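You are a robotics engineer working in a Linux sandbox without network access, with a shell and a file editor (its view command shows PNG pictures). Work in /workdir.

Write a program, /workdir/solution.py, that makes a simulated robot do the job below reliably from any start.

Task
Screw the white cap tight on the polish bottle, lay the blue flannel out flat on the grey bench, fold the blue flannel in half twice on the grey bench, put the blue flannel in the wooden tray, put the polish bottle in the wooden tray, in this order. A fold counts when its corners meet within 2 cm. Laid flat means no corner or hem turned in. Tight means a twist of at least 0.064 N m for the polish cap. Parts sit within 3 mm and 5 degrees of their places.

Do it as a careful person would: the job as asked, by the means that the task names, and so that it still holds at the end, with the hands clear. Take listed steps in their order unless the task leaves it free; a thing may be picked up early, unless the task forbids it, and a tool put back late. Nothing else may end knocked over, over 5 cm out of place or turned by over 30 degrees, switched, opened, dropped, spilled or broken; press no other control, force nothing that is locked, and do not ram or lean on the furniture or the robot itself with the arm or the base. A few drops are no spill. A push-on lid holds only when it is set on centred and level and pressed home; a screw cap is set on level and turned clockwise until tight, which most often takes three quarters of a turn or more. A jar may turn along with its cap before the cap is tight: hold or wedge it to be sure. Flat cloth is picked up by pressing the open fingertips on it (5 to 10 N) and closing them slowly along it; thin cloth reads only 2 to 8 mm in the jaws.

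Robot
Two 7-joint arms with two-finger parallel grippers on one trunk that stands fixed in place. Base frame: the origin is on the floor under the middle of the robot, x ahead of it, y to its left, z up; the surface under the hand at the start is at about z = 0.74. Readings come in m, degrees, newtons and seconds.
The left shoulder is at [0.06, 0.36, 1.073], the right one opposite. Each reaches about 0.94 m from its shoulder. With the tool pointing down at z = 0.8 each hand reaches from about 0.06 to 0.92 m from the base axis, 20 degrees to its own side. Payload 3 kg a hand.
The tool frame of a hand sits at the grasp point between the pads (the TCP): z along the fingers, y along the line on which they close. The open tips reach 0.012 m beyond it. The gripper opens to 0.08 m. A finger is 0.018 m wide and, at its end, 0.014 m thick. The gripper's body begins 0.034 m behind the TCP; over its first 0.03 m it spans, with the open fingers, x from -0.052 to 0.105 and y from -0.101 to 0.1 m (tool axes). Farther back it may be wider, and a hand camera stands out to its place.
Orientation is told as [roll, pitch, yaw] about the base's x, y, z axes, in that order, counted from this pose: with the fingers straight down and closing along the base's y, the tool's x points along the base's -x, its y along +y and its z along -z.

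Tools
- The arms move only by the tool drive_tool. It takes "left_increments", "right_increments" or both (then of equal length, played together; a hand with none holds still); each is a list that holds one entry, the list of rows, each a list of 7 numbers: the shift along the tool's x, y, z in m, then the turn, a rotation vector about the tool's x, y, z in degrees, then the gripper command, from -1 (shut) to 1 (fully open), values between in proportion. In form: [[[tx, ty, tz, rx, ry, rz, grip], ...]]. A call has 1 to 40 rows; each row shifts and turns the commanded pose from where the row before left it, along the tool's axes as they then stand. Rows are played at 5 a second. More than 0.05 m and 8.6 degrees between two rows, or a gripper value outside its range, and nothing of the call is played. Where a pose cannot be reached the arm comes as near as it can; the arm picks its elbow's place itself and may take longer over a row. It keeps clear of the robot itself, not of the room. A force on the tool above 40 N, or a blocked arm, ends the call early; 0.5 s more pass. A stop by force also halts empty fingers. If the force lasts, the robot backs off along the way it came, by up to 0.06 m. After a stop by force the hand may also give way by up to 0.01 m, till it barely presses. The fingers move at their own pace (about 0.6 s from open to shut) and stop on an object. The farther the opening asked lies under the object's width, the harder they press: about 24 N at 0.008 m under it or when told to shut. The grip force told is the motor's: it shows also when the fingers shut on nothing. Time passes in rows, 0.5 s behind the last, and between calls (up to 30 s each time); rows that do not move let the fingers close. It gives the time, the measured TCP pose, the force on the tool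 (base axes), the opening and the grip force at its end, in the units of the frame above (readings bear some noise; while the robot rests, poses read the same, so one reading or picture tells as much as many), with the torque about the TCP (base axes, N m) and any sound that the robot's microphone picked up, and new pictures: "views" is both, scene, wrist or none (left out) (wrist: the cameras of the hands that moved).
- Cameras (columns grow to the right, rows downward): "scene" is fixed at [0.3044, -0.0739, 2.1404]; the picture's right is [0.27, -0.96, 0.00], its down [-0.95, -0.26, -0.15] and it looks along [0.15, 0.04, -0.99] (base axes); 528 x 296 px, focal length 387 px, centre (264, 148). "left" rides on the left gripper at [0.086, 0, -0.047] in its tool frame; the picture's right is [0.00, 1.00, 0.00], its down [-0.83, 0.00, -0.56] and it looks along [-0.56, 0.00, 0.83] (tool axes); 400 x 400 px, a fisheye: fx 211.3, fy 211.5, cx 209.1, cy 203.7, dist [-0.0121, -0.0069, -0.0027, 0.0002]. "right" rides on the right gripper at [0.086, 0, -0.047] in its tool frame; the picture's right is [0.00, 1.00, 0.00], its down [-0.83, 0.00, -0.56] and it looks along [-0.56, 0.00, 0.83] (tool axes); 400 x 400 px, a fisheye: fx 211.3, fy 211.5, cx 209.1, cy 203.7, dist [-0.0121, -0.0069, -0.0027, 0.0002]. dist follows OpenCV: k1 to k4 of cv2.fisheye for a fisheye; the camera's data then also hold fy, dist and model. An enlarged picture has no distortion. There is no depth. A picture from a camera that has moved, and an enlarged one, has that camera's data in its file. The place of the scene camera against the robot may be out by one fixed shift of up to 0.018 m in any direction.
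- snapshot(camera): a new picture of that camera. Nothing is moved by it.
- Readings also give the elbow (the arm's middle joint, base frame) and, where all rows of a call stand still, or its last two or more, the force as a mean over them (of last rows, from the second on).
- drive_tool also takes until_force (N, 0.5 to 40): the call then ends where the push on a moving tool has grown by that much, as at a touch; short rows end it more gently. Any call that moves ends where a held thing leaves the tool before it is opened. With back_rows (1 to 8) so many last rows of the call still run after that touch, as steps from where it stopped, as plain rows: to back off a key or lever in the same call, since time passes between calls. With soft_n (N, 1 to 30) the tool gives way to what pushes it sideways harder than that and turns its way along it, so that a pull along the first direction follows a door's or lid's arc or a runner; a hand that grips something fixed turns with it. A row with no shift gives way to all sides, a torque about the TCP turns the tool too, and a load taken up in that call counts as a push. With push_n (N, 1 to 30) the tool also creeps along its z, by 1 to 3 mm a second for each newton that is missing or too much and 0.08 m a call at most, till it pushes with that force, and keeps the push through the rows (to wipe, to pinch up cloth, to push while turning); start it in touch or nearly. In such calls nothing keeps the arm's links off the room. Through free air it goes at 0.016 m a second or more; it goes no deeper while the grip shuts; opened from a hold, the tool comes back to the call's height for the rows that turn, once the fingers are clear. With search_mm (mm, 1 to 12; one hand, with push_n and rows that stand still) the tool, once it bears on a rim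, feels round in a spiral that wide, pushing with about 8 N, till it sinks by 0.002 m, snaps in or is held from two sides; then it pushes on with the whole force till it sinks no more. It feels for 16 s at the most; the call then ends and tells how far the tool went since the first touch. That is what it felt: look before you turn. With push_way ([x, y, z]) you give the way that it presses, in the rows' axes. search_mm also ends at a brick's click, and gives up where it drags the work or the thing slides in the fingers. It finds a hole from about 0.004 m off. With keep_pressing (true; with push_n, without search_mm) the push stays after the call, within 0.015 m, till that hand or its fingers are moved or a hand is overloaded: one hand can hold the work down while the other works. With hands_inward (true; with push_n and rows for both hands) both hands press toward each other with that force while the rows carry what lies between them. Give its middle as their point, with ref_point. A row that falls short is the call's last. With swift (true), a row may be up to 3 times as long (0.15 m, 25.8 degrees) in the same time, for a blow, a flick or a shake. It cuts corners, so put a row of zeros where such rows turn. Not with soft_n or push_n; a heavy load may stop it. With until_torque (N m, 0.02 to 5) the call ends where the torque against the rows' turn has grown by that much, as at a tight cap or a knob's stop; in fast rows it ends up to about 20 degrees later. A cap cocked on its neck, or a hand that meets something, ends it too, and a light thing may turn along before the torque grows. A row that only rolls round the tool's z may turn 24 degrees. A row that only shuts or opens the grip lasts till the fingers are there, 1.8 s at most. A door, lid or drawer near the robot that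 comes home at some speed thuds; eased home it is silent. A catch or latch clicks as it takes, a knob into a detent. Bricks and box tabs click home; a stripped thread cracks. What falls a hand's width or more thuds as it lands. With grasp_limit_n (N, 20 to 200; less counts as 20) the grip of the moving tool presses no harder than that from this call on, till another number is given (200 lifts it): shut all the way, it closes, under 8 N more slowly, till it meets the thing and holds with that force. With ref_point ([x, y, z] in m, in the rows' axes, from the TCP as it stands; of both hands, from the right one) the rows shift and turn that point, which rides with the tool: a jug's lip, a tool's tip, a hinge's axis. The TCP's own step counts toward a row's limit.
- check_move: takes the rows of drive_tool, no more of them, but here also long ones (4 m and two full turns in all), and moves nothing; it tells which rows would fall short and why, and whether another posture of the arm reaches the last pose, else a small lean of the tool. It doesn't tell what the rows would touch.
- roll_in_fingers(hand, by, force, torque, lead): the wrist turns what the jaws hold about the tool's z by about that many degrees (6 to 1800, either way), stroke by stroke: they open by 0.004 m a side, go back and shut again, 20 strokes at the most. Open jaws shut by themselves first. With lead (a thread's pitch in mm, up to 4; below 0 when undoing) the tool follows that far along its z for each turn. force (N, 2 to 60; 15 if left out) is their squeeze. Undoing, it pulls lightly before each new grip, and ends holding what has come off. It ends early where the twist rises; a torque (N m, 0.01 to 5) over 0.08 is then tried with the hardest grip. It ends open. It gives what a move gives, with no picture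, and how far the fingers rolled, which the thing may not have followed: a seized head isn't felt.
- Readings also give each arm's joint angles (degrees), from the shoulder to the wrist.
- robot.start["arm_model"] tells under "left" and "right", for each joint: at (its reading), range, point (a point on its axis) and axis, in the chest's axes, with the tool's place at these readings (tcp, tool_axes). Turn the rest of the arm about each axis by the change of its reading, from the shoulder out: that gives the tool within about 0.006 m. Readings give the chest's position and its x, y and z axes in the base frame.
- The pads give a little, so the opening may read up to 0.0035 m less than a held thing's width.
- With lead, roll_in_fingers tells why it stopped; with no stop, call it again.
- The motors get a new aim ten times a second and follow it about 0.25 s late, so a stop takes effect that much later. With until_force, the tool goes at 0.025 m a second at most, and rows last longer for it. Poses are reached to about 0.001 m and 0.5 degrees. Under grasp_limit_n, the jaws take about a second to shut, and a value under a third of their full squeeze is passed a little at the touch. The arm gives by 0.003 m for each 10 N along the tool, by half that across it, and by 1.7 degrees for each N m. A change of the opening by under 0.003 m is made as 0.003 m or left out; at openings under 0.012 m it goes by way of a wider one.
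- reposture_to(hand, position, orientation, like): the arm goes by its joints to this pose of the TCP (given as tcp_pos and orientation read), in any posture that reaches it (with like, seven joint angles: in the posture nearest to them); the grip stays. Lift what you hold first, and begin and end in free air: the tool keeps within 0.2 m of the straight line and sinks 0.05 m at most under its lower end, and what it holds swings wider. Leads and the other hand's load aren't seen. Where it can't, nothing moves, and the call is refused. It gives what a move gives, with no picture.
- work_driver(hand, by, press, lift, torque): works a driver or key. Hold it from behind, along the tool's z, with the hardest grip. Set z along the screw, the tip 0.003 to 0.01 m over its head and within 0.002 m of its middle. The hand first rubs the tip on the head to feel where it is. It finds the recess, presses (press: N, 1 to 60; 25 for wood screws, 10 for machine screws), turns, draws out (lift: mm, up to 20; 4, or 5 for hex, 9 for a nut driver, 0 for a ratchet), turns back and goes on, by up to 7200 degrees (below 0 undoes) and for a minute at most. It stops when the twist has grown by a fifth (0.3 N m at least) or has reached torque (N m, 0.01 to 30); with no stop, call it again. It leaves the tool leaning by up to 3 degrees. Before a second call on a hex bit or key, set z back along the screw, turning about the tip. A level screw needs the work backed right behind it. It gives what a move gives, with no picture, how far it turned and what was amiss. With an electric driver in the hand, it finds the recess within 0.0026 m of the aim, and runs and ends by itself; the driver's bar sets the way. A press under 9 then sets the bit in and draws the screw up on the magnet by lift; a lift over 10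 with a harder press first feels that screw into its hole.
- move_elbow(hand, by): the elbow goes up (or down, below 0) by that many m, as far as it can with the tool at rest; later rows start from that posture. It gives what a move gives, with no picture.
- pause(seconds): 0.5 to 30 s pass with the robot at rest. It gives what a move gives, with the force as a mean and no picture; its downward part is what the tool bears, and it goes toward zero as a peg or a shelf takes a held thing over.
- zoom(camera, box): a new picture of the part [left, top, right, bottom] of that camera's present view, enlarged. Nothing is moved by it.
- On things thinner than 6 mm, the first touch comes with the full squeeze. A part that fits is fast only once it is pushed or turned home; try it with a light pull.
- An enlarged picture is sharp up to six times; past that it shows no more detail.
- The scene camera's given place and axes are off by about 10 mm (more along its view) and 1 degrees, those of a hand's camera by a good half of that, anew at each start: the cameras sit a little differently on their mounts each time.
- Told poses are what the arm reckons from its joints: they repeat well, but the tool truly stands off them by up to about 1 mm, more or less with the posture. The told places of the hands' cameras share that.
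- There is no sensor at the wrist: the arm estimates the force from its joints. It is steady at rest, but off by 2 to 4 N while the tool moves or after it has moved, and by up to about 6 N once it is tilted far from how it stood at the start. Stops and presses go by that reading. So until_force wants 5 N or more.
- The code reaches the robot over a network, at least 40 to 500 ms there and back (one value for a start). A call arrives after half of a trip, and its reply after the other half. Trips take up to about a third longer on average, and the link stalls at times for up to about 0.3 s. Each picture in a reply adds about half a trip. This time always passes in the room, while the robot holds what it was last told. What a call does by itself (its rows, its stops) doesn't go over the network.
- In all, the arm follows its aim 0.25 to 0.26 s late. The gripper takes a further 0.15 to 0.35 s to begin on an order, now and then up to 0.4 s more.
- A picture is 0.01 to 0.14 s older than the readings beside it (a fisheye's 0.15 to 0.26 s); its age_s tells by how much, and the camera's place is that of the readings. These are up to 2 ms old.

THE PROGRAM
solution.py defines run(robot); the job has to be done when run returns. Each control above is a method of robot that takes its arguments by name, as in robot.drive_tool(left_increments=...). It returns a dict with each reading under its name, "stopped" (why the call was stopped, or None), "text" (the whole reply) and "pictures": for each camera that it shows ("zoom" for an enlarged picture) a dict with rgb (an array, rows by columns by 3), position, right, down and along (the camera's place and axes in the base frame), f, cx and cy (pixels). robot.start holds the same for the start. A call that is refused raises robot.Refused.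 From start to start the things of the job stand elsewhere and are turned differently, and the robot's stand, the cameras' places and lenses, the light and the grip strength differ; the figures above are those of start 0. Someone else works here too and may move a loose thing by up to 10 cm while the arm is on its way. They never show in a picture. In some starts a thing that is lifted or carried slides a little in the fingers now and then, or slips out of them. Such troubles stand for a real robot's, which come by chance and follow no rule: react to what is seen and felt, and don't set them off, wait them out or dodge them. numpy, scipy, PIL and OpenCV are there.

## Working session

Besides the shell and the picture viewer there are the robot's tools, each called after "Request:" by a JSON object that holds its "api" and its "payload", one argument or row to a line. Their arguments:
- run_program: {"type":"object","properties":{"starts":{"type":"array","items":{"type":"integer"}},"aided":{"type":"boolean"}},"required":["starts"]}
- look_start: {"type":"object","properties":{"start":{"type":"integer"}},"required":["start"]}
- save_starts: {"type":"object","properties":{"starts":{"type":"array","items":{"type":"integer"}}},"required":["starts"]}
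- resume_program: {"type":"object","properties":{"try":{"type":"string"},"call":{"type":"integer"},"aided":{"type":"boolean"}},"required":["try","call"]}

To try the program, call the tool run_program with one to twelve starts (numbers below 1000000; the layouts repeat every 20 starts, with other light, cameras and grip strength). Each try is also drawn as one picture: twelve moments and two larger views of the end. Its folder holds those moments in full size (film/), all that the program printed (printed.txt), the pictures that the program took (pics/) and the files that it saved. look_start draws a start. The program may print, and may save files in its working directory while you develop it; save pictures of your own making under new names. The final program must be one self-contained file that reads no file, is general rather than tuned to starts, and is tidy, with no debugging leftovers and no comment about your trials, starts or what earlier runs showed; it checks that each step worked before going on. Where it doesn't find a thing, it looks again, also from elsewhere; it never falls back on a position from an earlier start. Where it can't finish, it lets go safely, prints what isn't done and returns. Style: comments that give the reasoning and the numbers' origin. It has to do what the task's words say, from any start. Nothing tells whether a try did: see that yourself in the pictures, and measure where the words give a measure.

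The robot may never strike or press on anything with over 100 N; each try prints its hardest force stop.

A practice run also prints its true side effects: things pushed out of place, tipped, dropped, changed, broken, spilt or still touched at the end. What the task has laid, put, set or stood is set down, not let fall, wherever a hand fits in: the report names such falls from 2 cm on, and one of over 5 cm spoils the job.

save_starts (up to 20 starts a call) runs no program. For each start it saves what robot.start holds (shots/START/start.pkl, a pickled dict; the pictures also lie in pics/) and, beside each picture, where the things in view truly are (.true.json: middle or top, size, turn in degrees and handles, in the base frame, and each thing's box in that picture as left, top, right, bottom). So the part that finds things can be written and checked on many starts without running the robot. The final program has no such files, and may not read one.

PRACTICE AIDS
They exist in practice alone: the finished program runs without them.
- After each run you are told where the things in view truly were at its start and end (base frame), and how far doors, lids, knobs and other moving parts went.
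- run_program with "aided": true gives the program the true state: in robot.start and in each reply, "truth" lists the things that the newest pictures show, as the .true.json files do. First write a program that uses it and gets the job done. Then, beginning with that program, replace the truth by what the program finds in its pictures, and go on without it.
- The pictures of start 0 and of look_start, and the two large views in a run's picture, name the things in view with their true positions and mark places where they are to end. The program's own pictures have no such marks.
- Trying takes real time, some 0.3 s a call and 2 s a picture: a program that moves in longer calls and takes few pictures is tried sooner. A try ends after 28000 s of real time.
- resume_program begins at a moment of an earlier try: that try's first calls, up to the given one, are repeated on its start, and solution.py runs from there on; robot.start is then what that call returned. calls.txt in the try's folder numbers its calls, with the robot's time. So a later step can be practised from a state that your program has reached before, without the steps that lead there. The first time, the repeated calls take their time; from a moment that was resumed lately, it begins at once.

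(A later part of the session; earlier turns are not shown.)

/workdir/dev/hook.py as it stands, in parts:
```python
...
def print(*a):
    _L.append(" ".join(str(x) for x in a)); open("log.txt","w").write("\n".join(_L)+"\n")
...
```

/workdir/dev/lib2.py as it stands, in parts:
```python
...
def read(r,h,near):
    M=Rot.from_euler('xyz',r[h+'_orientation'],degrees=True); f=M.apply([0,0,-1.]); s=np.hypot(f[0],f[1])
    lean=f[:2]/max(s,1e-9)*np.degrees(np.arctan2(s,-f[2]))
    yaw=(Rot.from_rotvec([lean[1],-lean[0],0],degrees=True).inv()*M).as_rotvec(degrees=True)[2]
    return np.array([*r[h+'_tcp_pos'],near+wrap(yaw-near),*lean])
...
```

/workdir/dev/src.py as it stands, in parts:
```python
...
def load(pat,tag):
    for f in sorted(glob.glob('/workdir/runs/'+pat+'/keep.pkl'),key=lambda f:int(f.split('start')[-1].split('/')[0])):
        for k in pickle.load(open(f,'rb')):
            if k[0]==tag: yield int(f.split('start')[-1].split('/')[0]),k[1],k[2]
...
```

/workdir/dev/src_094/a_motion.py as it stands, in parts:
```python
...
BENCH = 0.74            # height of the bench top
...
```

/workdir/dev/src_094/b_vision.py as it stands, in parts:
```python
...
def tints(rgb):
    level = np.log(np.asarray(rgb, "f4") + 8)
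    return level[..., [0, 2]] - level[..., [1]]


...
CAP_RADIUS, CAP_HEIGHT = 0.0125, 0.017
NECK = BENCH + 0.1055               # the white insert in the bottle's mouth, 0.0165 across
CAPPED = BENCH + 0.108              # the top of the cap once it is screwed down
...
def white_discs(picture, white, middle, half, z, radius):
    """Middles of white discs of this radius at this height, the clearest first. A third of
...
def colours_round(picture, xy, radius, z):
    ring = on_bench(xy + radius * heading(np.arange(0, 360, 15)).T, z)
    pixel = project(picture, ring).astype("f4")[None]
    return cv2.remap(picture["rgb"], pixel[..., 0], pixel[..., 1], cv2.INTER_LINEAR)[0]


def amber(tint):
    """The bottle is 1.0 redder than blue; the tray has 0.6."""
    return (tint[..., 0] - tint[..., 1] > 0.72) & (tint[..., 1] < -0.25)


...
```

```bash
cd /workdir; ls runs/095_start1044 | head -80; grep -v '^c[0-9]' runs/095_start1044/log.txt | cut -c1-260 | head -120; cat dev/hook.py; cat dev/src.py
```

```text
c001_left.jpg
c001_right.jpg
c002_left.jpg
c002_right.jpg
c003_left.jpg
c003_right.jpg
c004_left.jpg
c004_right.jpg
c005_left.jpg
c005_right.jpg
c006_left.jpg
c006_right.jpg
c008_right.jpg
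c010_left.jpg
c011_left.jpg
c019_left.jpg
c020_left.jpg
c026_left.jpg
c027_left.jpg
c036_left.jpg
c037_left.jpg
c045_left.jpg
c046_left.jpg
c047_left.jpg
c048_left.jpg
c049_left.jpg
c050_left.jpg
c051_left.jpg
c052_left.jpg
c053_left.jpg
c054_left.jpg
c055_left.jpg
c056_left.jpg
c057_left.jpg
c058_left.jpg
c059_left.jpg
c060_left.jpg
c061_left.jpg
c062_left.jpg
c063_left.jpg
c064_left.jpg
c065_left.jpg
c066_left.jpg
c067_left.jpg
c068_left.jpg
c069_left.jpg
c070_left.jpg
c071_left.jpg
c072_left.jpg
c073_left.jpg
c074_left.jpg
c075_left.jpg
c078_left.jpg
c084_left.jpg
c085_left.jpg
c086_left.jpg
c087_left.jpg
c095_left.jpg
c096_left.jpg
c104_left.jpg
c105_left.jpg
c113_left.jpg
c114_left.jpg
c123_right.jpg
c124_right.jpg
c127_right.jpg
c133_right.jpg
c163_right.jpg
c164_right.jpg
c165_right.jpg
c166_right.jpg
c167_right.jpg
c168_right.jpg
c169_right.jpg
c170_right.jpg
c171_right.jpg
c172_right.jpg
c173_right.jpg
c174_right.jpg
c175_right.jpg
1 calibrate:679 t2+2.2(5) l[0.44, 0.22, 0.97][0, 0, 0] w79.9 F[1, 0, 0] q[17, -16, 4, 152, 2, 44, 19] r[0.44, -0.32, 0.97][0, 0, 0] w79.9 F[0, -1, 0] q[3, -20, 3, 156, 2, 44, 5]  
2 calibrate:679 t4+1.7(4) l[0.4, 0.15, 0.95][0, 0, 10] w79.9 F[0, 0, 1] q[20, -14, 12, 154, 5, 40, 38] r[0.4, -0.25, 0.949][0, 0, -10] w79.9 F[0, -1, -1] q[7, -22, 12, 162, 7, 40, 23]  
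3 calibrate:679 t6+2.3(5) l[0.42, 0.17, 0.95][0, 0, -25] w79.9 F[0, 0, 0] q[22, -13, 6, 153, 2, 40, 1] r[0.42, -0.269, 0.95][0, 0, 25] w79.9 F[-1, -1, 0] q[11, -19, 4, 159, 2, 40, -12]  
4 calibrate:679 t8+2.3(4) l[0.6, 0.25, 0.961][0, 0, -35] w79.9 F[1, 1, 2] q[14, 9, -3, 125, 0, 46, -24] r[0.6, -0.35, 0.961][0, 0, 35] w79.9 F[0, 1, 0] q[5, 7, -4, 128, 1, 45, -35]  
5 calibrate:679 t11+2.3(4) l[0.561, 0.15, 0.97][0, 0, -5] w79.9 F[1, 0, 1] q[22, 6, 0, 126, 0, 47, 18] r[0.56, -0.25, 0.97][0, 0, 5] w79.9 F[0, 0, 0] q[12, 2, 0, 133, 0, 46, 8]  
6 calibrate:679 t13+2.1(4) l[0.44, 0.15, 1.1][0, 0, 0] w79.9 F[1, 0, 1] q[25, -21, 4, 136, 2, 65, 27] r[0.441, -0.25, 1.1][0, 0, 0] w79.9 F[0, 0, -1] q[13, -28, 2, 142, 1, 66, 15]  
7 park:231 t16+3.5(3) l[0.359, 0.62, 1.0][0, 0, 0] w79.9 F[1, 0, 0] q[1, -28, -42, 151, -23, 52, -24]  
8 survey:714 t19+2.8(3) r[0.631, -0.016, 1.114][0, 0, 0] w79.9 F[-1, -1, 0] q[21, 21, 12, 85, -5, 75, 34]  
cal {'left': [-0.2, -3.2, -1.0, -2.1, -0.3, 3.0], 'right': [-8.1, -3.5, 7.8, -3.6, 0.4, 4.3]} {'left': array([-0.04390097,  0.00316429], dtype=float32), 'right': array([-0.02157879, -0.00764036], dtype=float32)} site 0.30999999999999994 -0.16158319404242502 [0
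9 park:231 t24+4.9(5) r[0.38, -0.68, 1.002][0, 0, 0] w79.9 F[0, 0, 0] q[-14, -13, -31, 142, -9, 49, -38]  
10 survey:714 t29+4.8(6) l[0.366, -0.104, 0.927][0, 0, -91] w79.9 F[1, 0, 1] q[56, 13, 1, 125, 0, 42, -34]  
# lie [23.0, 23.0] True None {'name': 'polish cap', 'centre': [0.367, -0.018, 0.748], 'size': [0.025, 0.025, 0.017], 'yaw': -88.0, 'tilt': 0, 'foot_top_z': [0.74, 0.757]}
11 survey:714 t31+2.5(3) l[0.419, -0.163, 0.93][0, 0, -56] w79.9 F[0, 0, 0] q[61, 24, -6, 107, 3, 49, -2]  
12 carry:1690 t33+1.5(1) l[0.371, -0.094, 0.878][0, 0, -55] w69.8 F[0, 0, 1] q[61, 17, -6, 127, 3, 35, -1]  
13 carry:1691 t36+3.0(3) l[0.371, -0.094, 0.819][0, 0, -55] w69.8 F[0, 0, 2] q[62, 25, -6, 127, 5, 28, -3]  
14 carry:1692 t37+1.4(2) l[0.371, -0.094, 0.819][0, 0, -55] w38.5 F[0, 0, 2] q[62, 25, -6, 127, 5, 28, -3]  
# trouble the jaws do not hold what they should
T trouble cap [0.367, -0.018, 0.748] 0 bot [0.37, -0.093, 0.792] 0 rel 215.0
15 let_go:1655 t38+1.0(1) l[0.371, -0.094, 0.819][0, 0, -55] w38.5 F[0, -1, 2] q[62, 25, -6, 127, 5, 28, -3] stopped in row 1 (left hand): the force on the tool changed by as much as was asked; the commanded pose now li 
16 release:1489 t39+1.0(1) l[0.371, -0.094, 0.819][0, 0, -55] w38.5 F[0, -1, 2] q[62, 25, -6, 127, 5, 28, -3]  
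17 release:1490 t40+1.0(1) l[0.371, -0.094, 0.82][0, 0, -55] w58.7 F[0, -1, 0] q[62, 25, -6, 127, 5, 29, -3]  
18 let_go:1658 t41+1.1(1) l[0.371, -0.093, 0.9][0, 0, -55] w58.7 F[1, 0, 1] q[62, 15, -6, 127, 2, 38, -1]  
19 survey:714 t44+2.8(4) l[0.398, -0.095, 1.04][0, 0, 0] w58.7 F[1, 0, 1] q[64, 5, -11, 117, 1, 58, 52]  
20 survey:714 t47+3.1(4) l[0.419, -0.164, 0.93][0, 0, -56] w58.7 F[0, 0, 0] q[61, 24, -6, 107, 3, 49, -2]  
21 carry:1690 t49+1.6(1) l[0.372, -0.093, 0.878][0, 0, -55] w69.5 F[0, 0, 1] q[60, 17, -5, 128, 3, 35, -2]  
22 carry:1691 t52+2.9(2) l[0.372, -0.094, 0.818][0, 0, -55] w69.5 F[0, -1, 1] q[60, 25, -4, 126, 3, 29, -2]  
23 carry:1692 t53+1.4(1) l[0.372, -0.094, 0.819][0, 0, -55] w38.9 F[1, -1, 1] q[60, 25, -4, 126, 3, 29, -2]  
24 carry:1695 t55+1.6(3) l[0.384, -0.104, 0.85][0, 0, -55] w0.0 F[1, -1, 0] q[61, 23, -6, 124, 4, 34, -3] stopped in row 6 (left hand): the held thing left the tool; the commanded pose is now the measured one 
# trouble stopped in row 6 (left hand): the held thing left the tool; the commanded pose is now the measured one
T trouble cap [0.367, -0.018, 0.748] 0 bot [0.369, -0.092, 0.792] 0 rel 215.0
25 let_go:1658 t56+1.0(1) l[0.384, -0.104, 0.9][0, 0, -55] w0.0 F[1, 0, 0] q[61, 17, -6, 124, 2, 40, -2]  
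26 survey:714 t59+2.8(3) l[0.398, -0.094, 1.04][0, 0, 0] w0.0 F[1, 0, 0] q[64, 5, -10, 117, 1, 58, 52]  
27 survey:714 t62+3.1(3) l[0.42, -0.162, 0.929][0, 0, -55] w0.0 F[1, -1, 0] q[60, 24, -5, 108, 3, 48, -2]  
28 carry:1690 t63+1.6(1) l[0.371, -0.092, 0.879][0, 0, -55] w69.8 F[0, 0, 0] q[60, 17, -4, 127, 2, 36, -1]  
29 carry:1691 t66+3.0(2) l[0.371, -0.091, 0.819][0, 0, -55] w69.8 F[1, -1, 1] q[59, 25, -3, 127, 3, 28, -2]  
30 carry:1692 t68+1.7(2) l[0.371, -0.092, 0.819][0, 0, -55] w38.9 F[1, 0, 1] q[59, 25, -3, 127, 3, 28, -2]  
31 carry:1695 t69+1.3(2) l[0.379, -0.099, 0.861][0, 0, -55] w10.1 F[1, -1, 1] q[59, 20, -4, 126, 2, 34, -1] stopped in row 4 (left hand): the held thing left the tool; the commanded pose is now the measured one 
# trouble stopped in row 4 (left hand): the held thing left the tool; the commanded pose is now the measured one
T trouble cap [0.367, -0.018, 0.748] 0 bot [0.371, -0.092, 0.792] 0 rel 215.0
32 let_go:1655 t70+1.2(2) l[0.379, -0.099, 0.856][0, 0, -55] w0.0 F[1, 0, 0] q[59, 21, -3, 125, 2, 34, -1] stopped in row 1 (left hand): the force on the tool changed by as much as was asked; the commanded pose now li 
33 release:1489 t72+1.0(1) l[0.379, -0.099, 0.856][0, 0, -55] w0.0 F[0, 0, 0] q[59, 21, -3, 125, 2, 34, -1]  
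34 release:1490 t73+1.3(2) l[0.379, -0.099, 0.856][0, 0, -55] w20.2 F[0, 0, 0] q[59, 21, -3, 125, 2, 34, -1]  
35 let_go:1658 t74+0.8(1) l[0.379, -0.1, 0.899][0, 0, -55] w20.2 F[0, 0, 0] q[58, 16, -3, 125, 2, 39, -1]  
36 survey:714 t76+2.8(3) l[0.397, -0.092, 1.04][0, 0, 0] w20.2 F[1, -1, 0] q[61, 4, -8, 118, 1, 58, 53]  
37 survey:714 t80+3.1(3) l[0.422, -0.162, 0.93][0, 0, -55] w20.2 F[0, 0, 0] q[58, 24, -2, 107, 2, 49, -1]  
38 carry:1690 t81+1.5(1) l[0.372, -0.091, 0.879][0, 0, -55] w69.8 F[1, 0, 0] q[58, 17, -2, 128, 1, 35, 0]  
39 carry:1691 t84+3.0(3) l[0.373, -0.093, 0.818][0, 0, -55] w69.8 F[1, 0, 0] q[56, 25, -1, 127, 1, 28, -1]  
40 carry:1692 t86+2.0(2) l[0.373, -0.093, 0.818][0, 0, -55] w38.9 F[1, 0, 0] q[56, 25, -1, 127, 1, 28, -1]  
41 carry:1695 t88+1.8(3) l[0.383, -0.104, 0.839][0, 0, -55] w38.9 F[0, 1, -1] q[56, 24, -1, 124, 0, 32, 0]  
42 carry:1697 t90+2.5(3) l[0.383, -0.104, 0.819][0, 0, -55] w38.9 F[2, 1, 0] q[58, 27, -3, 124, 2, 30, -1] stopped in row 9 (left hand): the force on the tool changed by as much as was asked; the commanded pose now li 
43 release:1489 t91+1.0(1) l[0.383, -0.104, 0.819][0, 0, -55] w38.9 F[2, 1, 0] q[58, 27, -3, 124, 2, 30, -1]  
44 release:1490 t92+1.2(2) l[0.383, -0.104, 0.818][0, 0, -55] w69.8 F[0, 1, 0] q[58, 27, -2, 123, 2, 30, -1]  
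T moved cap [0.367, -0.018, 0.748] 0 bot [0.382, -0.103, 0.792] 0 rel 214.0
45 survey:714 t95+2.2(3) l[0.433, -0.174, 0.93][0, 0, -55] w69.8 F[0, -1, -1] q[57, 27, -2, 103, 1, 51, 0]  
46 survey:714 t97+2.4(3) l[0.381, -0.106, 0.93][0, 0, -81] w69.8 F[1, 0, 1] q[53, 14, 2, 123, -1, 43, -25]  
# lie [22.6, 24.0] True None {'name': 'polish cap', 'centre': [0.367, -0.018, 0.748], 'size': [0.025, 0.025, 0.017], 'yaw': -88.0, 'tilt': 0, 'foot_top_z': [0.74, 0.757]}
47 survey:714 t99+2.3(3) l[0.434, -0.174, 0.93][0, 0, -55] w69.8 F[0, 0, 0] q[56, 27, -1, 103, 0, 50, 0]  
48 survey:714 t102+2.3(3) l[0.381, -0.104, 0.93][0, 0, -81] w69.8 F[2, 1, 1] q[52, 13, 4, 124, -1, 43, -25]  
# lie [22.0, 23.0] True None {'name': 'polish cap', 'centre': [0.367, -0.018, 0.748], 'size': [0.025, 0.025, 0.017], 'yaw': -88.0, 'tilt': 0, 'foot_top_z': [0.74, 0.757]}
49 survey:714 t104+2.3(3) l[0.433, -0.174, 0.93][0, 0, -55] w69.8 F[0, -1, -2] q[57, 27, -2, 103, 1, 51, -1]  
50 survey:714 t106+2.4(3) l[0.382, -0.106, 0.93][0, 0, -81] w69.8 F[1, 0, 1] q[53, 14, 2, 123, -1, 43, -25]  
# lie [22.6, 23.3] True None {'name': 'polish cap', 'centre': [0.367, -0.018, 0.748], 'size': [0.025, 0.025, 0.017], 'yaw': -88.0, 'tilt': 0, 'foot_top_z': [0.74, 0.757]}
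51 survey:714 t109+2.2(3) l[0.434, -0.174, 0.93][0, 0, -55] w69.8 F[0, 0, 0] q[56, 27, -1, 103, 1, 50, -1]  
52 survey:714 t111+2.4(3) l[0.381, -0.106, 0.93][0, 0, -81] w69.8 F[2, 0, 0] q[52, 14, 3, 123, -1, 43, -24]  
# lie [23.0, 23.0] True None {'name': 'polish cap', 'centre': [0.367, -0.018, 0.748], 'size': [0.025, 0.025, 0.017], 'yaw': -88.0, 'tilt': 0, 'foot_top_z': [0.74, 0.757]}
53 survey:714 t113+2.2(3) l[0.433, -0.173, 0.93][0, 0, -55] w69.8 F[2, 0, 0] q[57, 27, -2, 103, 1, 50, -1]  
54 survey:714 t116+2.4(3) l[0.381, -0.106, 0.929][0, 0, -81] w69.8 F[-1, 0, 0] q[53, 14, 2, 123, 0, 43, -25]  
# lie [22.6, 23.3] True None {'name': 'polish cap', 'centre': [0.367, -0.018, 0.748], 'size': [0.025, 0.025, 0.017], 'yaw': -88.0, 'tilt': 0, 'foot_top_z': [0.74, 0.757]}
55 survey:714 t118+2.2(3) l[0.433, -0.173, 0.93][0, 0, -55] w69.8 F[0, 0, -1] q[56, 26, -1, 103, 1, 50, 0]  
56 survey:714 t120+2.4(3) l[0.38, -0.106, 0.93][0, 0, -81] w69.8 F[0, -1, 0] q[52, 14, 3, 123, -2, 43, -24]  
# lie [23.0, 23.0] True None {'name': 'polish cap', 'centre': [0.367, -0.018, 0.748], 'size': [0.025, 0.025, 0.017], 'yaw': -88.0, 'tilt': 0, 'foot_top_z': [0.74, 0.757]}
57 survey:714 t122+2.3(3) l[0.433, -0.174, 0.93][0, 0, -55] w69.8 F[1, 0, 0] q[55, 27, 0, 103, 0, 50, 0]  
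58 survey:714 t125+2.3(3) l[0.381, -0.104, 0.93][0, 0, -81] w69.8 F[3, 0, 1] q[51, 14, 4, 124, -2, 43, -24]  
# lie [23.0, 23.0] True None {'name': 'polish cap', 'centre': [0.367, -0.018, 0.748], 'size': [0.025, 0.025, 0.017], 'yaw': -88.0, 'tilt': 0, 'foot_top_z': [0.74, 0.757]}
59 survey:714 t127+2.3(3) l[0.434, -0.175, 0.93][0, 0, -55] w69.8 F[0, 0, 0] q[56, 27, -1, 103, 1, 50, -1]  
# trouble the cap does not stand upright
T trouble cap [0.367, -0.018, 0.748] 0 bot [0.382, -0.103, 0.792] 0 rel 214.0
60 survey:714 t130+3.0(4) l[0.41, -0.103, 1.04][0, 0, 0] w69.8 F[1, -2, 0] q[61, 7, -8, 114, 1, 59, 52]  
61 survey:714 t134+3.7(4) l[0.381, -0.105, 0.93][0, 0, -81] w69.8 F[0, -1, 1] q[58, 14, -2, 123, 1, 43, -26]  
# lie [23.0, 23.0] True None {'name': 'polish cap', 'centre': [0.367, -0.018, 0.748], 'size': [0.025, 0.025, 0.017], 'yaw': -88.0, 'tilt': 0, 'foot_top_z': [0.74, 0.757]}
62 survey:714 t136+2.2(3) l[0.434, -0.173, 0.93][0, 0, -55] w69.8 F[0, 0, 1] q[60, 26, -5, 103, 3, 50, -2]  
63 survey:714 t138+2.4(3) l[0.381, -0.104, 0.93][0, 0, -81] w69.8 F[1, 0, 0] q[56, 14, -1, 124, 0, 43, -26]  
# lie [22.6, 23.3] True None {'name': 'polish cap', 'centre': [0.367, -0.018, 0.748], 'size': [0.025, 0.025, 0.017], 'yaw': -88.0, 'tilt': 0, 'foot_top_z': [0.74, 0.757]}
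64 survey:714 t141+2.3(3) l[0.434, -0.174, 0.93][0, 0, -55] w69.8 F[1, 0, 1] q[58, 27, -4, 103, 2, 51, -1]  
65 survey:714 t143+2.4(3) l[0.381, -0.106, 0.929][0, 0, -81] w69.8 F[0, 0, 1] q[55, 14, 0, 123, 0, 43, -26]  
# lie [22.6, 23.3] True None {'name': 'polish cap', 'centre': [0.367, -0.018, 0.748], 'size': [0.025, 0.025, 0.017], 'yaw': -88.0, 'tilt': 0, 'foot_top_z': [0.74, 0.757]}
66 survey:714 t145+2.2(3) l[0.434, -0.174, 0.93][0, 0, -55] w69.8 F[1, 0, 0] q[60, 27, -5, 103, 3, 50, -2]  
67 survey:714 t148+2.5(3) l[0.381, -0.105, 0.93][0, 0, -81] w69.8 F[0, 0, 0] q[56, 14, -1, 123, 0, 43, -26]  
# lie [23.0, 23.0] True None {'name': 'polish cap', 'centre': [0.367, -0.018, 0.748], 'size': [0.025, 0.025, 0.017], 'yaw': -88.0, 'tilt': 0, 'foot_top_z': [0.74, 0.757]}
68 survey:714 t150+2.2(3) l[0.434, -0.173, 0.929][0, 0, -55] w69.8 F[-1, -1, 1] q[58, 27, -4, 103, 2, 50, -2]  
69 survey:714 t152+2.4(3) l[0.38, -0.105, 0.931][0, 0, -81] w69.8 F[0, -1, 0] q[55, 13, 0, 123, 0, 43, -25]  
# lie [23.0, 23.0] True None {'name': 'polish cap', 'centre': [0.367, -0.018, 0.748], 'size': [0.025, 0.025, 0.017], 'yaw': -88.0, 'tilt': 0, 'foot_top_z': [0.74, 0.757]}
70 survey:714 t155+2.3(3) l[0.434, -0.174, 0.93][0, 0, -55] w69.8 F[0, 0, 0] q[59, 27, -5, 103, 3, 51, -2]  
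71 survey:714 t157+2.3(3) l[0.381, -0.105, 0.93][0, 0, -81] w69.8 F[1, 0, 2] q[56, 14, -1, 123, 0, 43, -26]  
# lie [22.6, 23.3] True None {'name': 'polish cap', 'centre': [0.367, -0.018, 0.748], 'size': [0.025, 0.025, 0.017], 'yaw': -88.0, 'tilt': 0, 'foot_top_z': [0.74, 0.757]}
72 survey:714 t159+2.3(3) l[0.434, -0.174, 0.93][0, 0, -55] w69.8 F[1, 0, 1] q[58, 27, -4, 103, 2, 50, -1]  
73 survey:714 t162+2.4(3) l[0.381, -0.105, 0.93][0, 0, -81] w69.8 F[1, 1, 1] q[55, 14, 1, 123, 0, 43, -25]  
# lie [23.0, 23.0] True None {'name': 'polish cap', 'centre': [0.367, -0.018, 0.748], 'size': [0.025, 0.025, 0.017], 'yaw': -88.0, 'tilt': 0, 'foot_top_z': [0.74, 0.757]}
74 survey:714 t164+2.2(3) l[0.434, -0.174, 0.93][0, 0, -55] w69.8 F[0, 0, 1] q[59, 27, -5, 103, 3, 50, -2]  
75 survey:714 t166+2.4(3) l[0.382, -0.106, 0.93][0, 0, -81] w69.8 F[-1, 0, 1] q[56, 14, 0, 123, 0, 44, -26]  
# lie [22.6, 23.3] True None {'name': 'polish cap', 'centre': [0.367, -0.018, 0.748], 'size': [0.025, 0.025, 0.017], 'yaw': -88.0, 'tilt': 0, 'foot_top_z': [0.74, 0.757]}
76 take_cap:1575 t168+1.3(1) l[0.382, -0.106, 0.93][0, 0, -81] w45.7 F[-1, 0, 1] q[56, 14, 0, 123, 0, 44, -26]  
77 home_in:1463 t169+1.4(1) l[0.367, -0.02, 0.88][0, 0, -81] w45.7 F[0, -1, 2] q[52, 9, -1, 140, 1, 31, -31]  
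78 home_in:1465 t173+4.3(4) l[0.368, -0.02, 0.802][0, 0, -81] w45.7 F[1, 0, 2] q[52, 21, -1, 139, 0, 21, -30]  
79 grip_cap:1529 t174+0.9(1) l[0.367, -0.018, 0.78][0, 0, -81] w45.7 F[1, -1, 0] q[53, 24, -2, 138, 3, 17, -32]  
80 grip_cap:1530 t176+1.8(2) l[0.368, -0.02, 0.755][0, 0, -81] w45.7 F[1, 1, 0] q[54, 28, -2, 137, 2, 15, -32]  
81 grip_cap:1531 t177+1.2(1) l[0.368, -0.02, 0.755][0, 0, -81] w24.1 F[0, 1, 0] q[54, 28, -2, 137, 2, 15, -32]  
82 take_cap:1581 t179+1.6(2) l[0.367, -0.019, 0.89][0, 0, -81] w24.1 F[1, 1, 0] q[53, 8, -2, 140, 1, 33, -30]  
83 home_in:1463 t180+1.2(2) l[0.384, -0.104, 0.891][0, 0, -85] w0.0 F[0, 0, 1] q[54, 18, 0, 124, 0, 38, -30] stopped in row 3 (left hand): the held thing left the tool; the commanded pose is now the measured one heard: thud
# trouble stopped in row 3 (left hand): the held thing left the tool; the commanded pose is now the measured one
T trouble cap [0.381, -0.051, 0.748] 0 bot [0.382, -0.103, 0.792] 0 rel 186.0
84 survey:714 t184+3.6(4) l[0.41, -0.104, 1.041][0, 0, 0] w0.0 F[0, 0, 0] q[59, 7, -7, 114, 1, 59, 52]  
85 survey:714 t187+3.7(4) l[0.382, -0.104, 0.93][0, 0, -81] w0.0 F[1, -1, 1] q[56, 14, -1, 123, 0, 43, -26]  
86 survey:714 t189+1.6(2) l[0.396, -0.137, 0.93][0, 0, -81] w0.0 F[0, 0, 0] q[56, 19, -1, 116, 0, 45, -25]  
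# lie [22.0, 23.0] True None {'name': 'polish cap', 'centre': [0.381, -0.051, 0.748], 'size': [0.025, 0.025, 0.017], 'yaw': -116.0, 'tilt': 0, 'foot_top_z': [0.74, 0.757]}
87 survey:714 t191+2.3(3) l[0.432, -0.174, 0.93][0, 0, -55] w0.0 F[1, 0, -1] q[59, 26, -4, 104, 2, 50, -1]  
88 carry:1690 t193+1.6(2) l[0.384, -0.103, 0.879][0, 0, -55] w70.6 F[0, -1, 1] q[58, 19, -3, 124, 2, 37, -2]  
89 carry:1691 t196+3.0(3) l[0.384, -0.104, 0.819][0, 0, -55] w70.6 F[1, 0, 1] q[59, 27, -4, 123, 4, 30, -2]  
90 carry:1692 t198+1.7(3) l[0.384, -0.104, 0.819][0, 0, -55] w38.5 F[1, 0, 1] q[60, 27, -4, 123, 4, 30, -2]  
# trouble the jaws do not hold what they should

import time as _time, pickle as _pickle, os as _os, sys as _sys
_T0=_time.time(); _L=[]; _D=[]; TRUTH={}
def print(*a):
    _L.append(" ".join(str(x) for x in a)); open("log.txt","w").write("\n".join(_L)+"\n")
def _r(v,n=3): return np.round(np.asarray(v,float),n).tolist()
def _see(r):
    for t in r.get('truth') or []: TRUTH[t['name']]=t
def cloth(tag=''):
    f=TRUTH.get('blue flannel')
    if not f: return None
    C=np.array(f['own_corners'])
    print('S',tag,C.tolist(),f['lies_open'],f['top_z'],'sides',[round(float(np.linalg.norm(C[i]-C[(i+1)%4])),3) for i in range(4)]); return C
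def things(tag):
    c,b=TRUTH.get('polish cap'),TRUTH.get('polish bottle')
    if c and b: print('T',tag,'cap',c['centre'],c['tilt'],'bot',b['centre'],b['tilt'],'rel',(c['yaw']-b['yaw'])%360)
def keep(tag,*things):
    _D.append((tag,things,dict(TRUTH))); _pickle.dump(_D,open('keep.pkl','wb'))
class Spy:
    def __init__(s,robot): s.r=robot; s.start=robot.start; s.Refused=robot.Refused; s.n=0; s.t=robot.start.get('time_s',0); _see(robot.start)
    def __getattr__(s,name):
        def call(**kw):
            if _time.time()-_T0>V.get('limit',1e9) and s.n>0: raise SystemExit('time limit')
            t0=_time.time(); r=getattr(s.r,name)(**kw); s.n+=1; _see(r)
            for k,p in (r.get('pictures') or {}).items(): cv2.imwrite('c%03d_%s.jpg'%(s.n,k),p['rgb'][:,:,::-1],[1,92])
            f=_sys._getframe(1)
            while f.f_code.co_name in('go','must','can','note'): f=f.f_back
            tag='%d %s:%s'%(s.n,f.f_code.co_name,f.f_lineno)
            ex=' | '.join(l for l in r['text'].split('\n') if not l.startswith(('left_','right_','chest','time_s','left joints','right joints','stopped','stops so far')))
            if name=='check_move': print(tag,'check',ex[:200])
            elif 'time_s' in r and 'left_tcp_pos' in r:
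                hs=[h for h in HANDS if h+'_increments' in kw or kw.get('hand')==h] or HANDS
                print(tag,'t%.0f+%.1f(%.0f)'%(r['time_s'],r['time_s']-s.t,_time.time()-t0),*['%s%s%s w%.1f F%s q%s'%(h[0],_r(r[h+'_tcp_pos']),np.round(r[h+'_orientation']).astype(int).tolist(),1000*r[h+'_width'],np.round(r[h+'_contact_force']).astype(int).tolist(),np.round(r[h+'_joint angles']).astype(int).tolist()) for h in hs],(r['stopped'] or '')[:110],ex[:220]); s.t=r['time_s']
            return r
        return call
import re as _re
START=int((_re.findall(r"start(\d+)",_os.getcwd()) or [0])[-1])
def RUN(): return int(_re.findall(r"(\d+)_start",_os.getcwd())[-1]) if '_start' in _os.getcwd() else int(_os.environ.get('N',48))
V=dict(tspan=0.06,gap=0.005,d0=0.0028,d1=0.002,most=5,move=0.5,tpush=15,lead=0.106,stages=[0],film=0,lift=0,high=0.82,back=0.005,power=1.3,shift=0)
_run=run
import glob
for f in sorted(glob.glob('/workdir/src/*.py')): exec(open(f).read())
def keep(*a): pass
import pickle,sys; sys.path.insert(0,'/workdir/dev'); from mont import mont
def load(pat,tag):
    for f in sorted(glob.glob('/workdir/runs/'+pat+'/keep.pkl'),key=lambda f:int(f.split('start')[-1].split('/')[0])):
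        for k in pickle.load(open(f,'rb')):
            if k[0]==tag: yield int(f.split('start')[-1].split('/')[0]),k[1],k[2]
def top(plan): return np.ascontiguousarray(np.clip(plan.rgb,0,255).astype('u1')[:,:,::-1].transpose(1,0,2)[::-1,::-1])
```

```bash
cd /workdir; cat > /tmp/a.py <<'E'
exec(open('/workdir/dev/src.py').read())
ims=[]
for s,(pic,white,xy,seen,name),T in load('095_start1044','down'):
    if name=='bottle_in':
        b=np.array(T['polish bottle']['centre'])
        if seen is None:
            d=white_discs(pic,white,xy,0.075,CAPPED,CAP_RADIUS)
            print(xy,b,T['polish cap']['centre'],d,[amber(tints(colours_round(pic,p,0.017,BENCH+0.075))-white).mean() for p in d])
            ims.append(pic['rgb'][:,:,::-1].copy())
cv2.imwrite('/workdir/dev/m.png',cv2.resize(ims[0],None,fx=2.5,fy=2.5,interpolation=cv2.INTER_CUBIC))
E
python3 /tmp/a.py
```

```text
[0.3855 0.0698] [0.383 0.068 0.792] [0.383, 0.068, 0.84] [array([0.38282702, 0.06745952])] [np.float64(0.5)]
[0.38093126 0.06842134] [0.383 0.068 0.792] [0.383, 0.068, 0.84] [array([0.38243795, 0.06733186])] [np.float64(0.5)]
[0.38084262 0.06830044] [0.383 0.068 0.792] [0.383, 0.068, 0.84] [array([0.38267415, 0.06709108])] [np.float64(0.4583333333333333)]
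[0.38102644 0.06871296] [0.383 0.068 0.792] [0.383, 0.068, 0.84] [array([0.38254387, 0.067125  ])] [np.float64(0.5)]
[0.38127484 0.06842347] [0.383 0.068 0.792] [0.383, 0.068, 0.84] [array([0.38259691, 0.06743208])] [np.float64(0.4583333333333333)]
[0.38087327 0.06815692] [0.383 0.068 0.792] [0.383, 0.068, 0.84] [array([0.38251989, 0.0671713 ])] [np.float64(0.5)]
[0.38142939 0.06799629] [0.383 0.068 0.792] [0.383, 0.068, 0.84] [array([0.38231685, 0.06716479])] [np.float64(0.5)]
[0.3811084  0.06842245] [0.383 0.068 0.792] [0.383, 0.068, 0.84] [array([0.38262833, 0.06716894])] [np.float64(0.4583333333333333)]
```

View /workdir/dev/m.png

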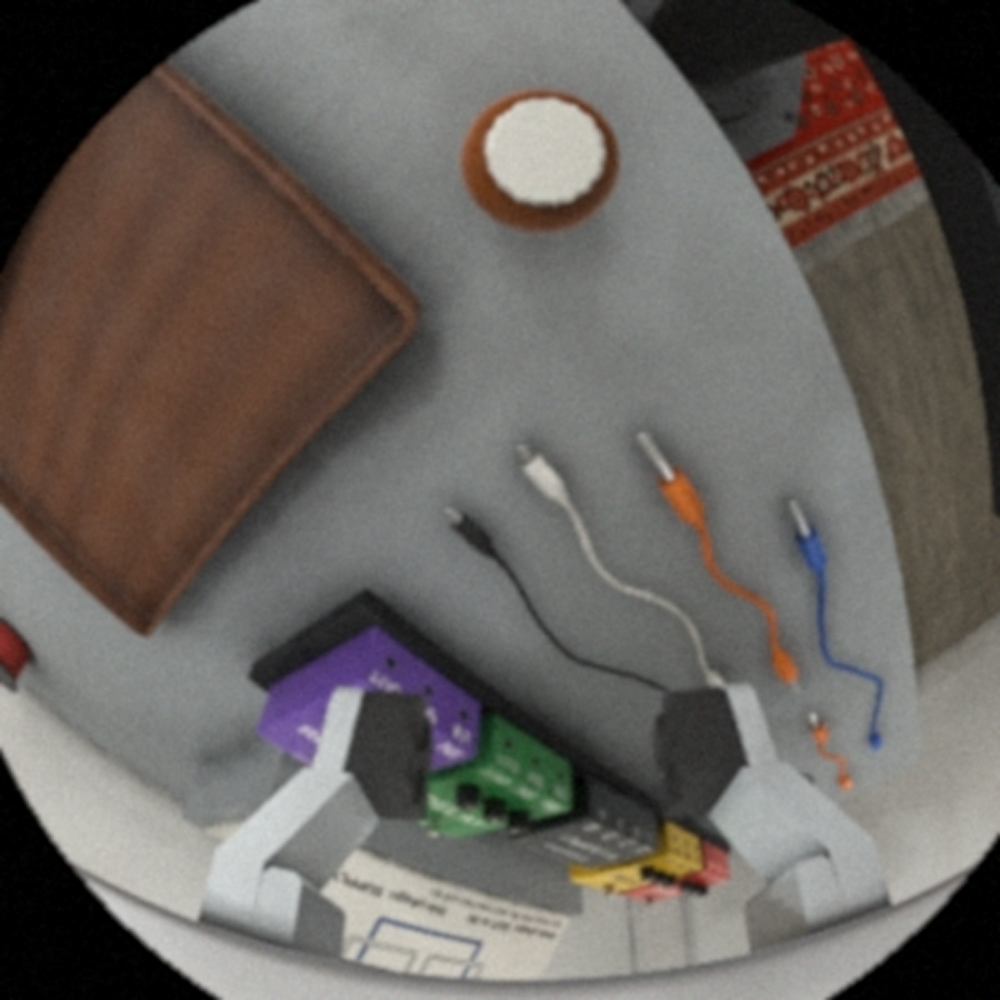

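```bash
cd /workdir; cat > /tmp/a.py <<'E'
exec(open('/workdir/dev/src.py').read())
R=(0.015,0.017,0.0185,0.02)
rows=[];false=[]
for tag in ('down','home','search'):
  for s,K,T in load('09[0-5]*',tag):
    pic,white,xy=K[:3]; xy=xy[:2]
    if 'polish bottle' not in T or 'polish cap' not in T: continue
    b=np.array(T['polish bottle']['centre']); c=np.array(T['polish cap']['centre'])
    if T['polish bottle']['tilt']>5: continue
    capped=c[2]>0.82 and np.linalg.norm(c[:2]-b[:2])<0.003 and c[2]<b[2]+0.06
    floor=b[2]-0.052
    half=0.2 if tag=='search' else 0.075
    if np.abs(b[:2]-xy).max()>half-0.02: continue
    z, radius = (CAPPED, CAP_RADIUS) if capped else (NECK, 0.0082)
    for p in white_discs(pic,white,xy,half,z+floor-BENCH,radius):
        fr=[amber(tints(colours_round(pic,p,r,floor+0.075))-white).mean() for r in R]
        (rows if np.linalg.norm(p-b[:2])<0.012 else false).append([tag,s,capped,fr])
for tag in ('down','home','search'):
  for capped in (False,True):
    F=np.array([r[3] for r in rows if r[0]==tag and r[2]==capped])
    if len(F): print(tag,capped,len(F),'min',F.min(0).round(2),'p5',np.percentile(F,5,0).round(2),'minmax',F[:,[1,3]].max(1).min().round(2),F[:,[0,2]].max(1).min().round(2))
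F=np.array([r[3] for r in false]); print(len(F),np.sort(F.max(1))[::-1][:20].round(2))
E
time python3 /tmp/a.py
```

```text
down False 27 min [0.67 0.71 0.79 0.29] p5 [0.71 0.9  0.89 0.3 ] minmax 0.71 0.79
down True 48 min [0.   0.46 0.46 0.  ] p5 [0.   0.47 0.51 0.  ] minmax 0.46 0.46
home False 12 min [0.83 0.79 0.79 0.58] p5 [0.83 0.79 0.81 0.58] minmax 0.79 0.83
search False 13 min [0.67 0.71 0.54 0.21] p5 [0.67 0.76 0.54 0.23] minmax 0.71 0.67
search True 11 min [0.46 0.54 0.29 0.12] p5 [0.46 0.54 0.29 0.12] minmax 0.54 0.46
153 [0.5  0.46 0.46 0.42 0.42 0.42 0.38 0.38 0.38 0.38 0.33 0.33 0.33 0.33
 0.29 0.29 0.29 0.25 0.25 0.25]
real	0m11.631s
user	0m11.871s
sys	0m1.013s
```

```bash
cd /workdir; grep -n -A400 'T bent\|S tray' runs/095_start1051/log.txt | cut -c1-230 | head -70; ls runs/095_start1051 | tail -30
```

```text
393:S tray [[0.657, -0.015, 0.75], [0.658, -0.014, 0.752], [0.666, -0.017, 0.754], [0.663, -0.013, 0.746]] 0.26 0.765 sides [0.002, 0.009, 0.009, 0.007]
394-# outside -0.010283850614618853 [0.158, 0.202, 0.001] [0.004, 0.006, 0.003, 0.003]
395-333 survey:714 t800+2.3(3) l[0.766, 0.113, 1.115][0, 0, 0] w30.4 F[2, 1, 0] q[2, 47, 36, 47, -26, 92, 28]  
396-334 survey:714 t803+3.0(4) l[0.581, 0.127, 0.929][0, 0, -24] w30.4 F[2, 1, 1] q[-23, 22, 49, 121, -23, 46, 15]  
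397-335 carry:1690 t805+1.8(2) l[0.502, 0.161, 0.878][0, -1, -14] w70.4 F[2, 1, 1] q[-26, 13, 48, 141, -20, 31, 25]  
398-336 carry:1691 t808+3.0(3) l[0.502, 0.162, 0.819][0, -1, -14] w70.4 F[1, 1, 1] q[-19, 23, 38, 139, -34, 26, 35]  
399-337 carry:1692 t810+1.9(3) l[0.502, 0.162, 0.819][0, -1, -14] w40.3 F[1, 1, 1] q[-19, 23, 38, 139, -34, 26, 35]  
400-338 carry:1695 t811+1.5(3) l[0.523, 0.162, 0.861][0, -1, -14] w23.0 F[0, 1, 0] q[-23, 19, 44, 136, -26, 31, 28] stopped in row 5 (left hand): the held thing left the tool; the commanded pose is now the measured one 
401-# trouble stopped in row 5 (left hand): the held thing left the tool; the commanded pose is now the measured one
402-T trouble cap [0.517, 0.163, 0.842] 3 bot [0.515, 0.163, 0.794] 3 rel 190.0
403-339 let_go:1655 t812+1.2(2) l[0.524, 0.161, 0.859][0, -1, -14] w23.0 F[1, 1, 1] q[-23, 19, 44, 136, -26, 31, 28] stopped in row 1 (left hand): the force on the tool changed by as much as was asked; the commanded pose now li 
404-340 release:1489 t814+1.2(2) l[0.523, 0.162, 0.86][0, -1, -14] w23.0 F[2, 0, 0] q[-23, 19, 44, 136, -26, 31, 28]  
405-341 release:1490 t815+1.3(2) l[0.523, 0.162, 0.86][0, -1, -14] w43.0 F[2, 0, 0] q[-23, 19, 44, 136, -26, 31, 28]  
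406-342 let_go:1658 t816+1.1(1) l[0.523, 0.162, 0.9][0, -1, -14] w43.0 F[1, 1, 1] q[-27, 13, 50, 137, -17, 35, 22]  
407-343 survey:714 t818+2.4(4) l[0.528, 0.16, 1.041][0, 0, 0] w43.0 F[1, 0, 0] q[-30, -8, 52, 129, 7, 56, 18]  
408-344 survey:714 t821+2.4(3) l[0.591, 0.13, 0.929][0, 0, -23] w43.0 F[1, 1, 2] q[-24, 24, 49, 119, -25, 48, 17]  
409-345 carry:1690 t823+1.8(2) l[0.513, 0.163, 0.878][0, -1, -14] w70.0 F[2, 1, 2] q[-27, 15, 49, 139, -22, 32, 25]  
410-346 carry:1691 t826+3.1(3) l[0.512, 0.163, 0.819][0, -1, -14] w70.0 F[2, 1, 2] q[-20, 25, 39, 137, -36, 27, 35]  
411-347 carry:1692 t828+1.8(2) l[0.512, 0.163, 0.819][0, -1, -14] w40.0 F[2, 1, 2] q[-20, 25, 39, 137, -36, 27, 35]  
412-348 carry:1695 t829+1.8(3) l[0.562, 0.164, 0.861][0, -1, -14] w15.5 F[0, 0, 1] q[-22, 24, 42, 129, -30, 35, 28] stopped in row 6 (left hand): the held thing left the tool; the commanded pose is now the measured one 
413-# trouble stopped in row 6 (left hand): the held thing left the tool; the commanded pose is now the measured one
414-T trouble cap [0.605, 0.174, 0.794] 70 bot [0.56, 0.169, 0.777] 70 rel 187.0
415-349 let_go:1655 t833+3.3(4) l[0.561, 0.164, 0.806][0, -1, -14] w0.0 F[1, 0, 3] q[-16, 31, 34, 128, -37, 30, 34] stopped in row 2 (left hand): the force on the tool changed by as much as was asked; the commanded pose now li 
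416-350 release:1489 t834+1.1(1) l[0.561, 0.164, 0.807][0, -1, -14] w0.0 F[1, 0, 2] q[-16, 31, 34, 128, -37, 30, 33]  
417-351 release:1490 t835+1.3(1) l[0.561, 0.164, 0.807][0, -1, -14] w20.0 F[1, 0, 2] q[-16, 31, 34, 128, -37, 30, 33]  
418-352 let_go:1658 t836+1.4(1) l[0.562, 0.165, 0.899][0, -1, -14] w20.0 F[2, 0, 0] q[-25, 18, 46, 130, -22, 38, 23]  
419-353 survey:714 t839+2.3(4) l[0.539, 0.163, 1.041][0, 0, 0] w20.0 F[2, 1, 1] q[-29, -5, 51, 127, 5, 56, 19]  
420-354 survey:714 t841+2.4(3) l[0.555, 0.106, 1.04][0, 0, 0] w20.0 F[1, 2, 1] q[-26, 5, 54, 119, -5, 58, 31]  
421-355 survey:714 t844+2.9(4) l[0.554, 0.307, 1.04][0, 0, 0] w20.0 F[2, 0, 1] q[-38, -9, 43, 131, 8, 56, 0]  
422-356 park:231 t847+3.0(3) l[0.36, 0.619, 1.0][0, 0, 0] w20.0 F[2, 0, 1] q[-54, -21, 13, 152, 6, 49, -46]  
423-357 survey:714 t851+4.3(5) r[0.554, -0.093, 1.04][0, 0, 0] w20.2 F[0, -2, 0] q[-22, 6, 52, 118, -6, 58, 33]  
424-358 park:231 t856+4.9(5) r[0.383, -0.679, 1.002][0, 0, 0] w20.2 F[-1, -1, -1] q[-49, -11, 4, 142, 1, 49, -45]  
425-359 survey:714 t861+4.7(5) l[0.794, 0.106, 1.042][0, 0, 0] w20.0 F[2, 2, 1] q[4, 55, 34, 44, -27, 86, 28]  
426-360 park:231 t865+4.5(4) l[0.36, 0.622, 0.998][0, 0, 0] w20.0 F[0, 0, 1] q[-55, -21, 14, 152, 7, 48, -46]  
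427-361 survey:714 t871+5.3(6) r[0.794, -0.194, 1.038][0, 0, 0] w20.2 F[0, -2, 1] q[-4, 45, 28, 60, -20, 79, 21]  
428-362 survey:714 t874+3.2(4) r[0.553, -0.293, 1.039][0, 0, 0] w20.2 F[1, -2, 0] q[-23, -8, 30, 131, 5, 55, 4]  
429-FAILED the bottle is not to be seen
430-363 run:1759 t876+2.1(2) l[0.361, 0.622, 0.997][0, 0, 0] w79.9 F[1, 1, 1] q[-56, -21, 16, 152, 7, 49, -47]  
431-364 run:1759 t878+1.6(1) r[0.553, -0.293, 1.039][0, 0, 0] w79.9 F[1, -2, 0] q[-23, -8, 30, 131, 5, 55, 4]  
432-Not done: put the bottle in the tray
c298_right.jpg
c302_right.jpg
c308_right.jpg
c309_zoom.jpg
c311_left.jpg
c319_right.jpg
c320_zoom.jpg
c321_right.jpg
c330_left.jpg
c331_left.jpg
c332_zoom.jpg
c333_left.jpg
c334_left.jpg
c343_left.jpg
c344_left.jpg
c353_left.jpg
c354_left.jpg
c355_left.jpg
c357_right.jpg
c359_left.jpg
c361_right.jpg
c362_right.jpg
calls.txt
film
film.png
keep.pkl
log.txt
pics
printed.txt
solution.py
```

```bash
cd /workdir; cat > /tmp/a.py <<'E'
exec(open('/workdir/dev/src.py').read())
R=(0.015,0.0165,0.018,0.0195,0.021)
rows=[];false=[]
for tag in ('down','home','search'):
  for s,K,T in load('0[89][0-9]*',tag):
    pic,white,xy=K[:3]; xy=xy[:2]
    if 'polish bottle' not in T or 'polish cap' not in T: continue
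    b=np.array(T['polish bottle']['centre']); c=np.array(T['polish cap']['centre'])
    if T['polish bottle']['tilt']>5: continue
    capped=c[2]>0.82 and np.linalg.norm(c[:2]-b[:2])<0.003 and c[2]<b[2]+0.06
    floor=b[2]-0.052
    half=0.2 if tag=='search' else 0.075
    if np.abs(b[:2]-xy).max()>half-0.02: continue
    z, radius = (CAPPED, CAP_RADIUS) if capped else (NECK, 0.0082)
    for p in white_discs(pic,white,xy,half,z+floor-BENCH,radius):
        A=np.array([amber(tints(colours_round(pic,p,r,floor+0.075))-white) for r in R])
        fr=[A[1].mean(),A.any(0).mean(),A[:4].any(0).mean()]
        (rows if np.linalg.norm(p-b[:2])<0.012 else false).append([tag,s,capped,fr,np.linalg.norm(p-b[:2]),np.linalg.norm(p-c[:2])])
for tag in ('down','home','search'):
  for capped in (False,True):
    F=np.array([r[3] for r in rows if r[0]==tag and r[2]==capped])
    if len(F): print(tag,capped,len(F),'min',F.min(0).round(2),'p5',np.percentile(F,5,0).round(2))
for r in sorted(false,key=lambda r:-r[3][1])[:10]: print(r[:3],np.round(r[3],2),np.round(r[4:],3))
ims=[cv2.resize(cv2.imread('runs/095_start1051/c%d_left.jpg'%n),None,fx=2,fy=2) for n in (353,354)]
cv2.imwrite('/workdir/dev/m.png',np.hstack(ims))
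E
time python3 /tmp/a.py
```

```text
down False 40 min [0.71 0.83 0.83] p5 [0.91 1.   1.  ]
down True 126 min [0.33 0.67 0.67] p5 [0.39 0.71 0.67]
home False 41 min [0.79 0.88 0.88] p5 [0.79 0.88 0.88]
search False 120 min [0.71 0.71 0.71] p5 [0.71 0.75 0.75]
search True 18 min [0.5  0.54 0.54] p5 [0.54 0.54 0.54]
['down', 1012, np.True_] [0.42 0.75 0.75] [0.013 0.013]
['search', 1011, np.True_] [0.38 0.54 0.5 ] [0.113 0.113]
['search', 1013, np.True_] [0.42 0.54 0.5 ] [0.112 0.112]
['home', 1051, np.False_] [0.5 0.5 0.5] [0.019 0.02 ]
['search', 1013, np.True_] [0.5 0.5 0.5] [0.135 0.135]
['search', 1013, np.True_] [0.29 0.5  0.42] [0.155 0.155]
['home', 1042, np.False_] [0.42 0.46 0.46] [0.018 0.019]
['home', 1046, np.False_] [0.42 0.46 0.46] [0.019 0.02 ]
['search', 1013, np.True_] [0.29 0.46 0.42] [0.129 0.129]
['search', 1044, np.False_] [0.38 0.46 0.46] [0.163 0.119]
real	0m52.704s
user	0m50.638s
sys	0m6.839s
```

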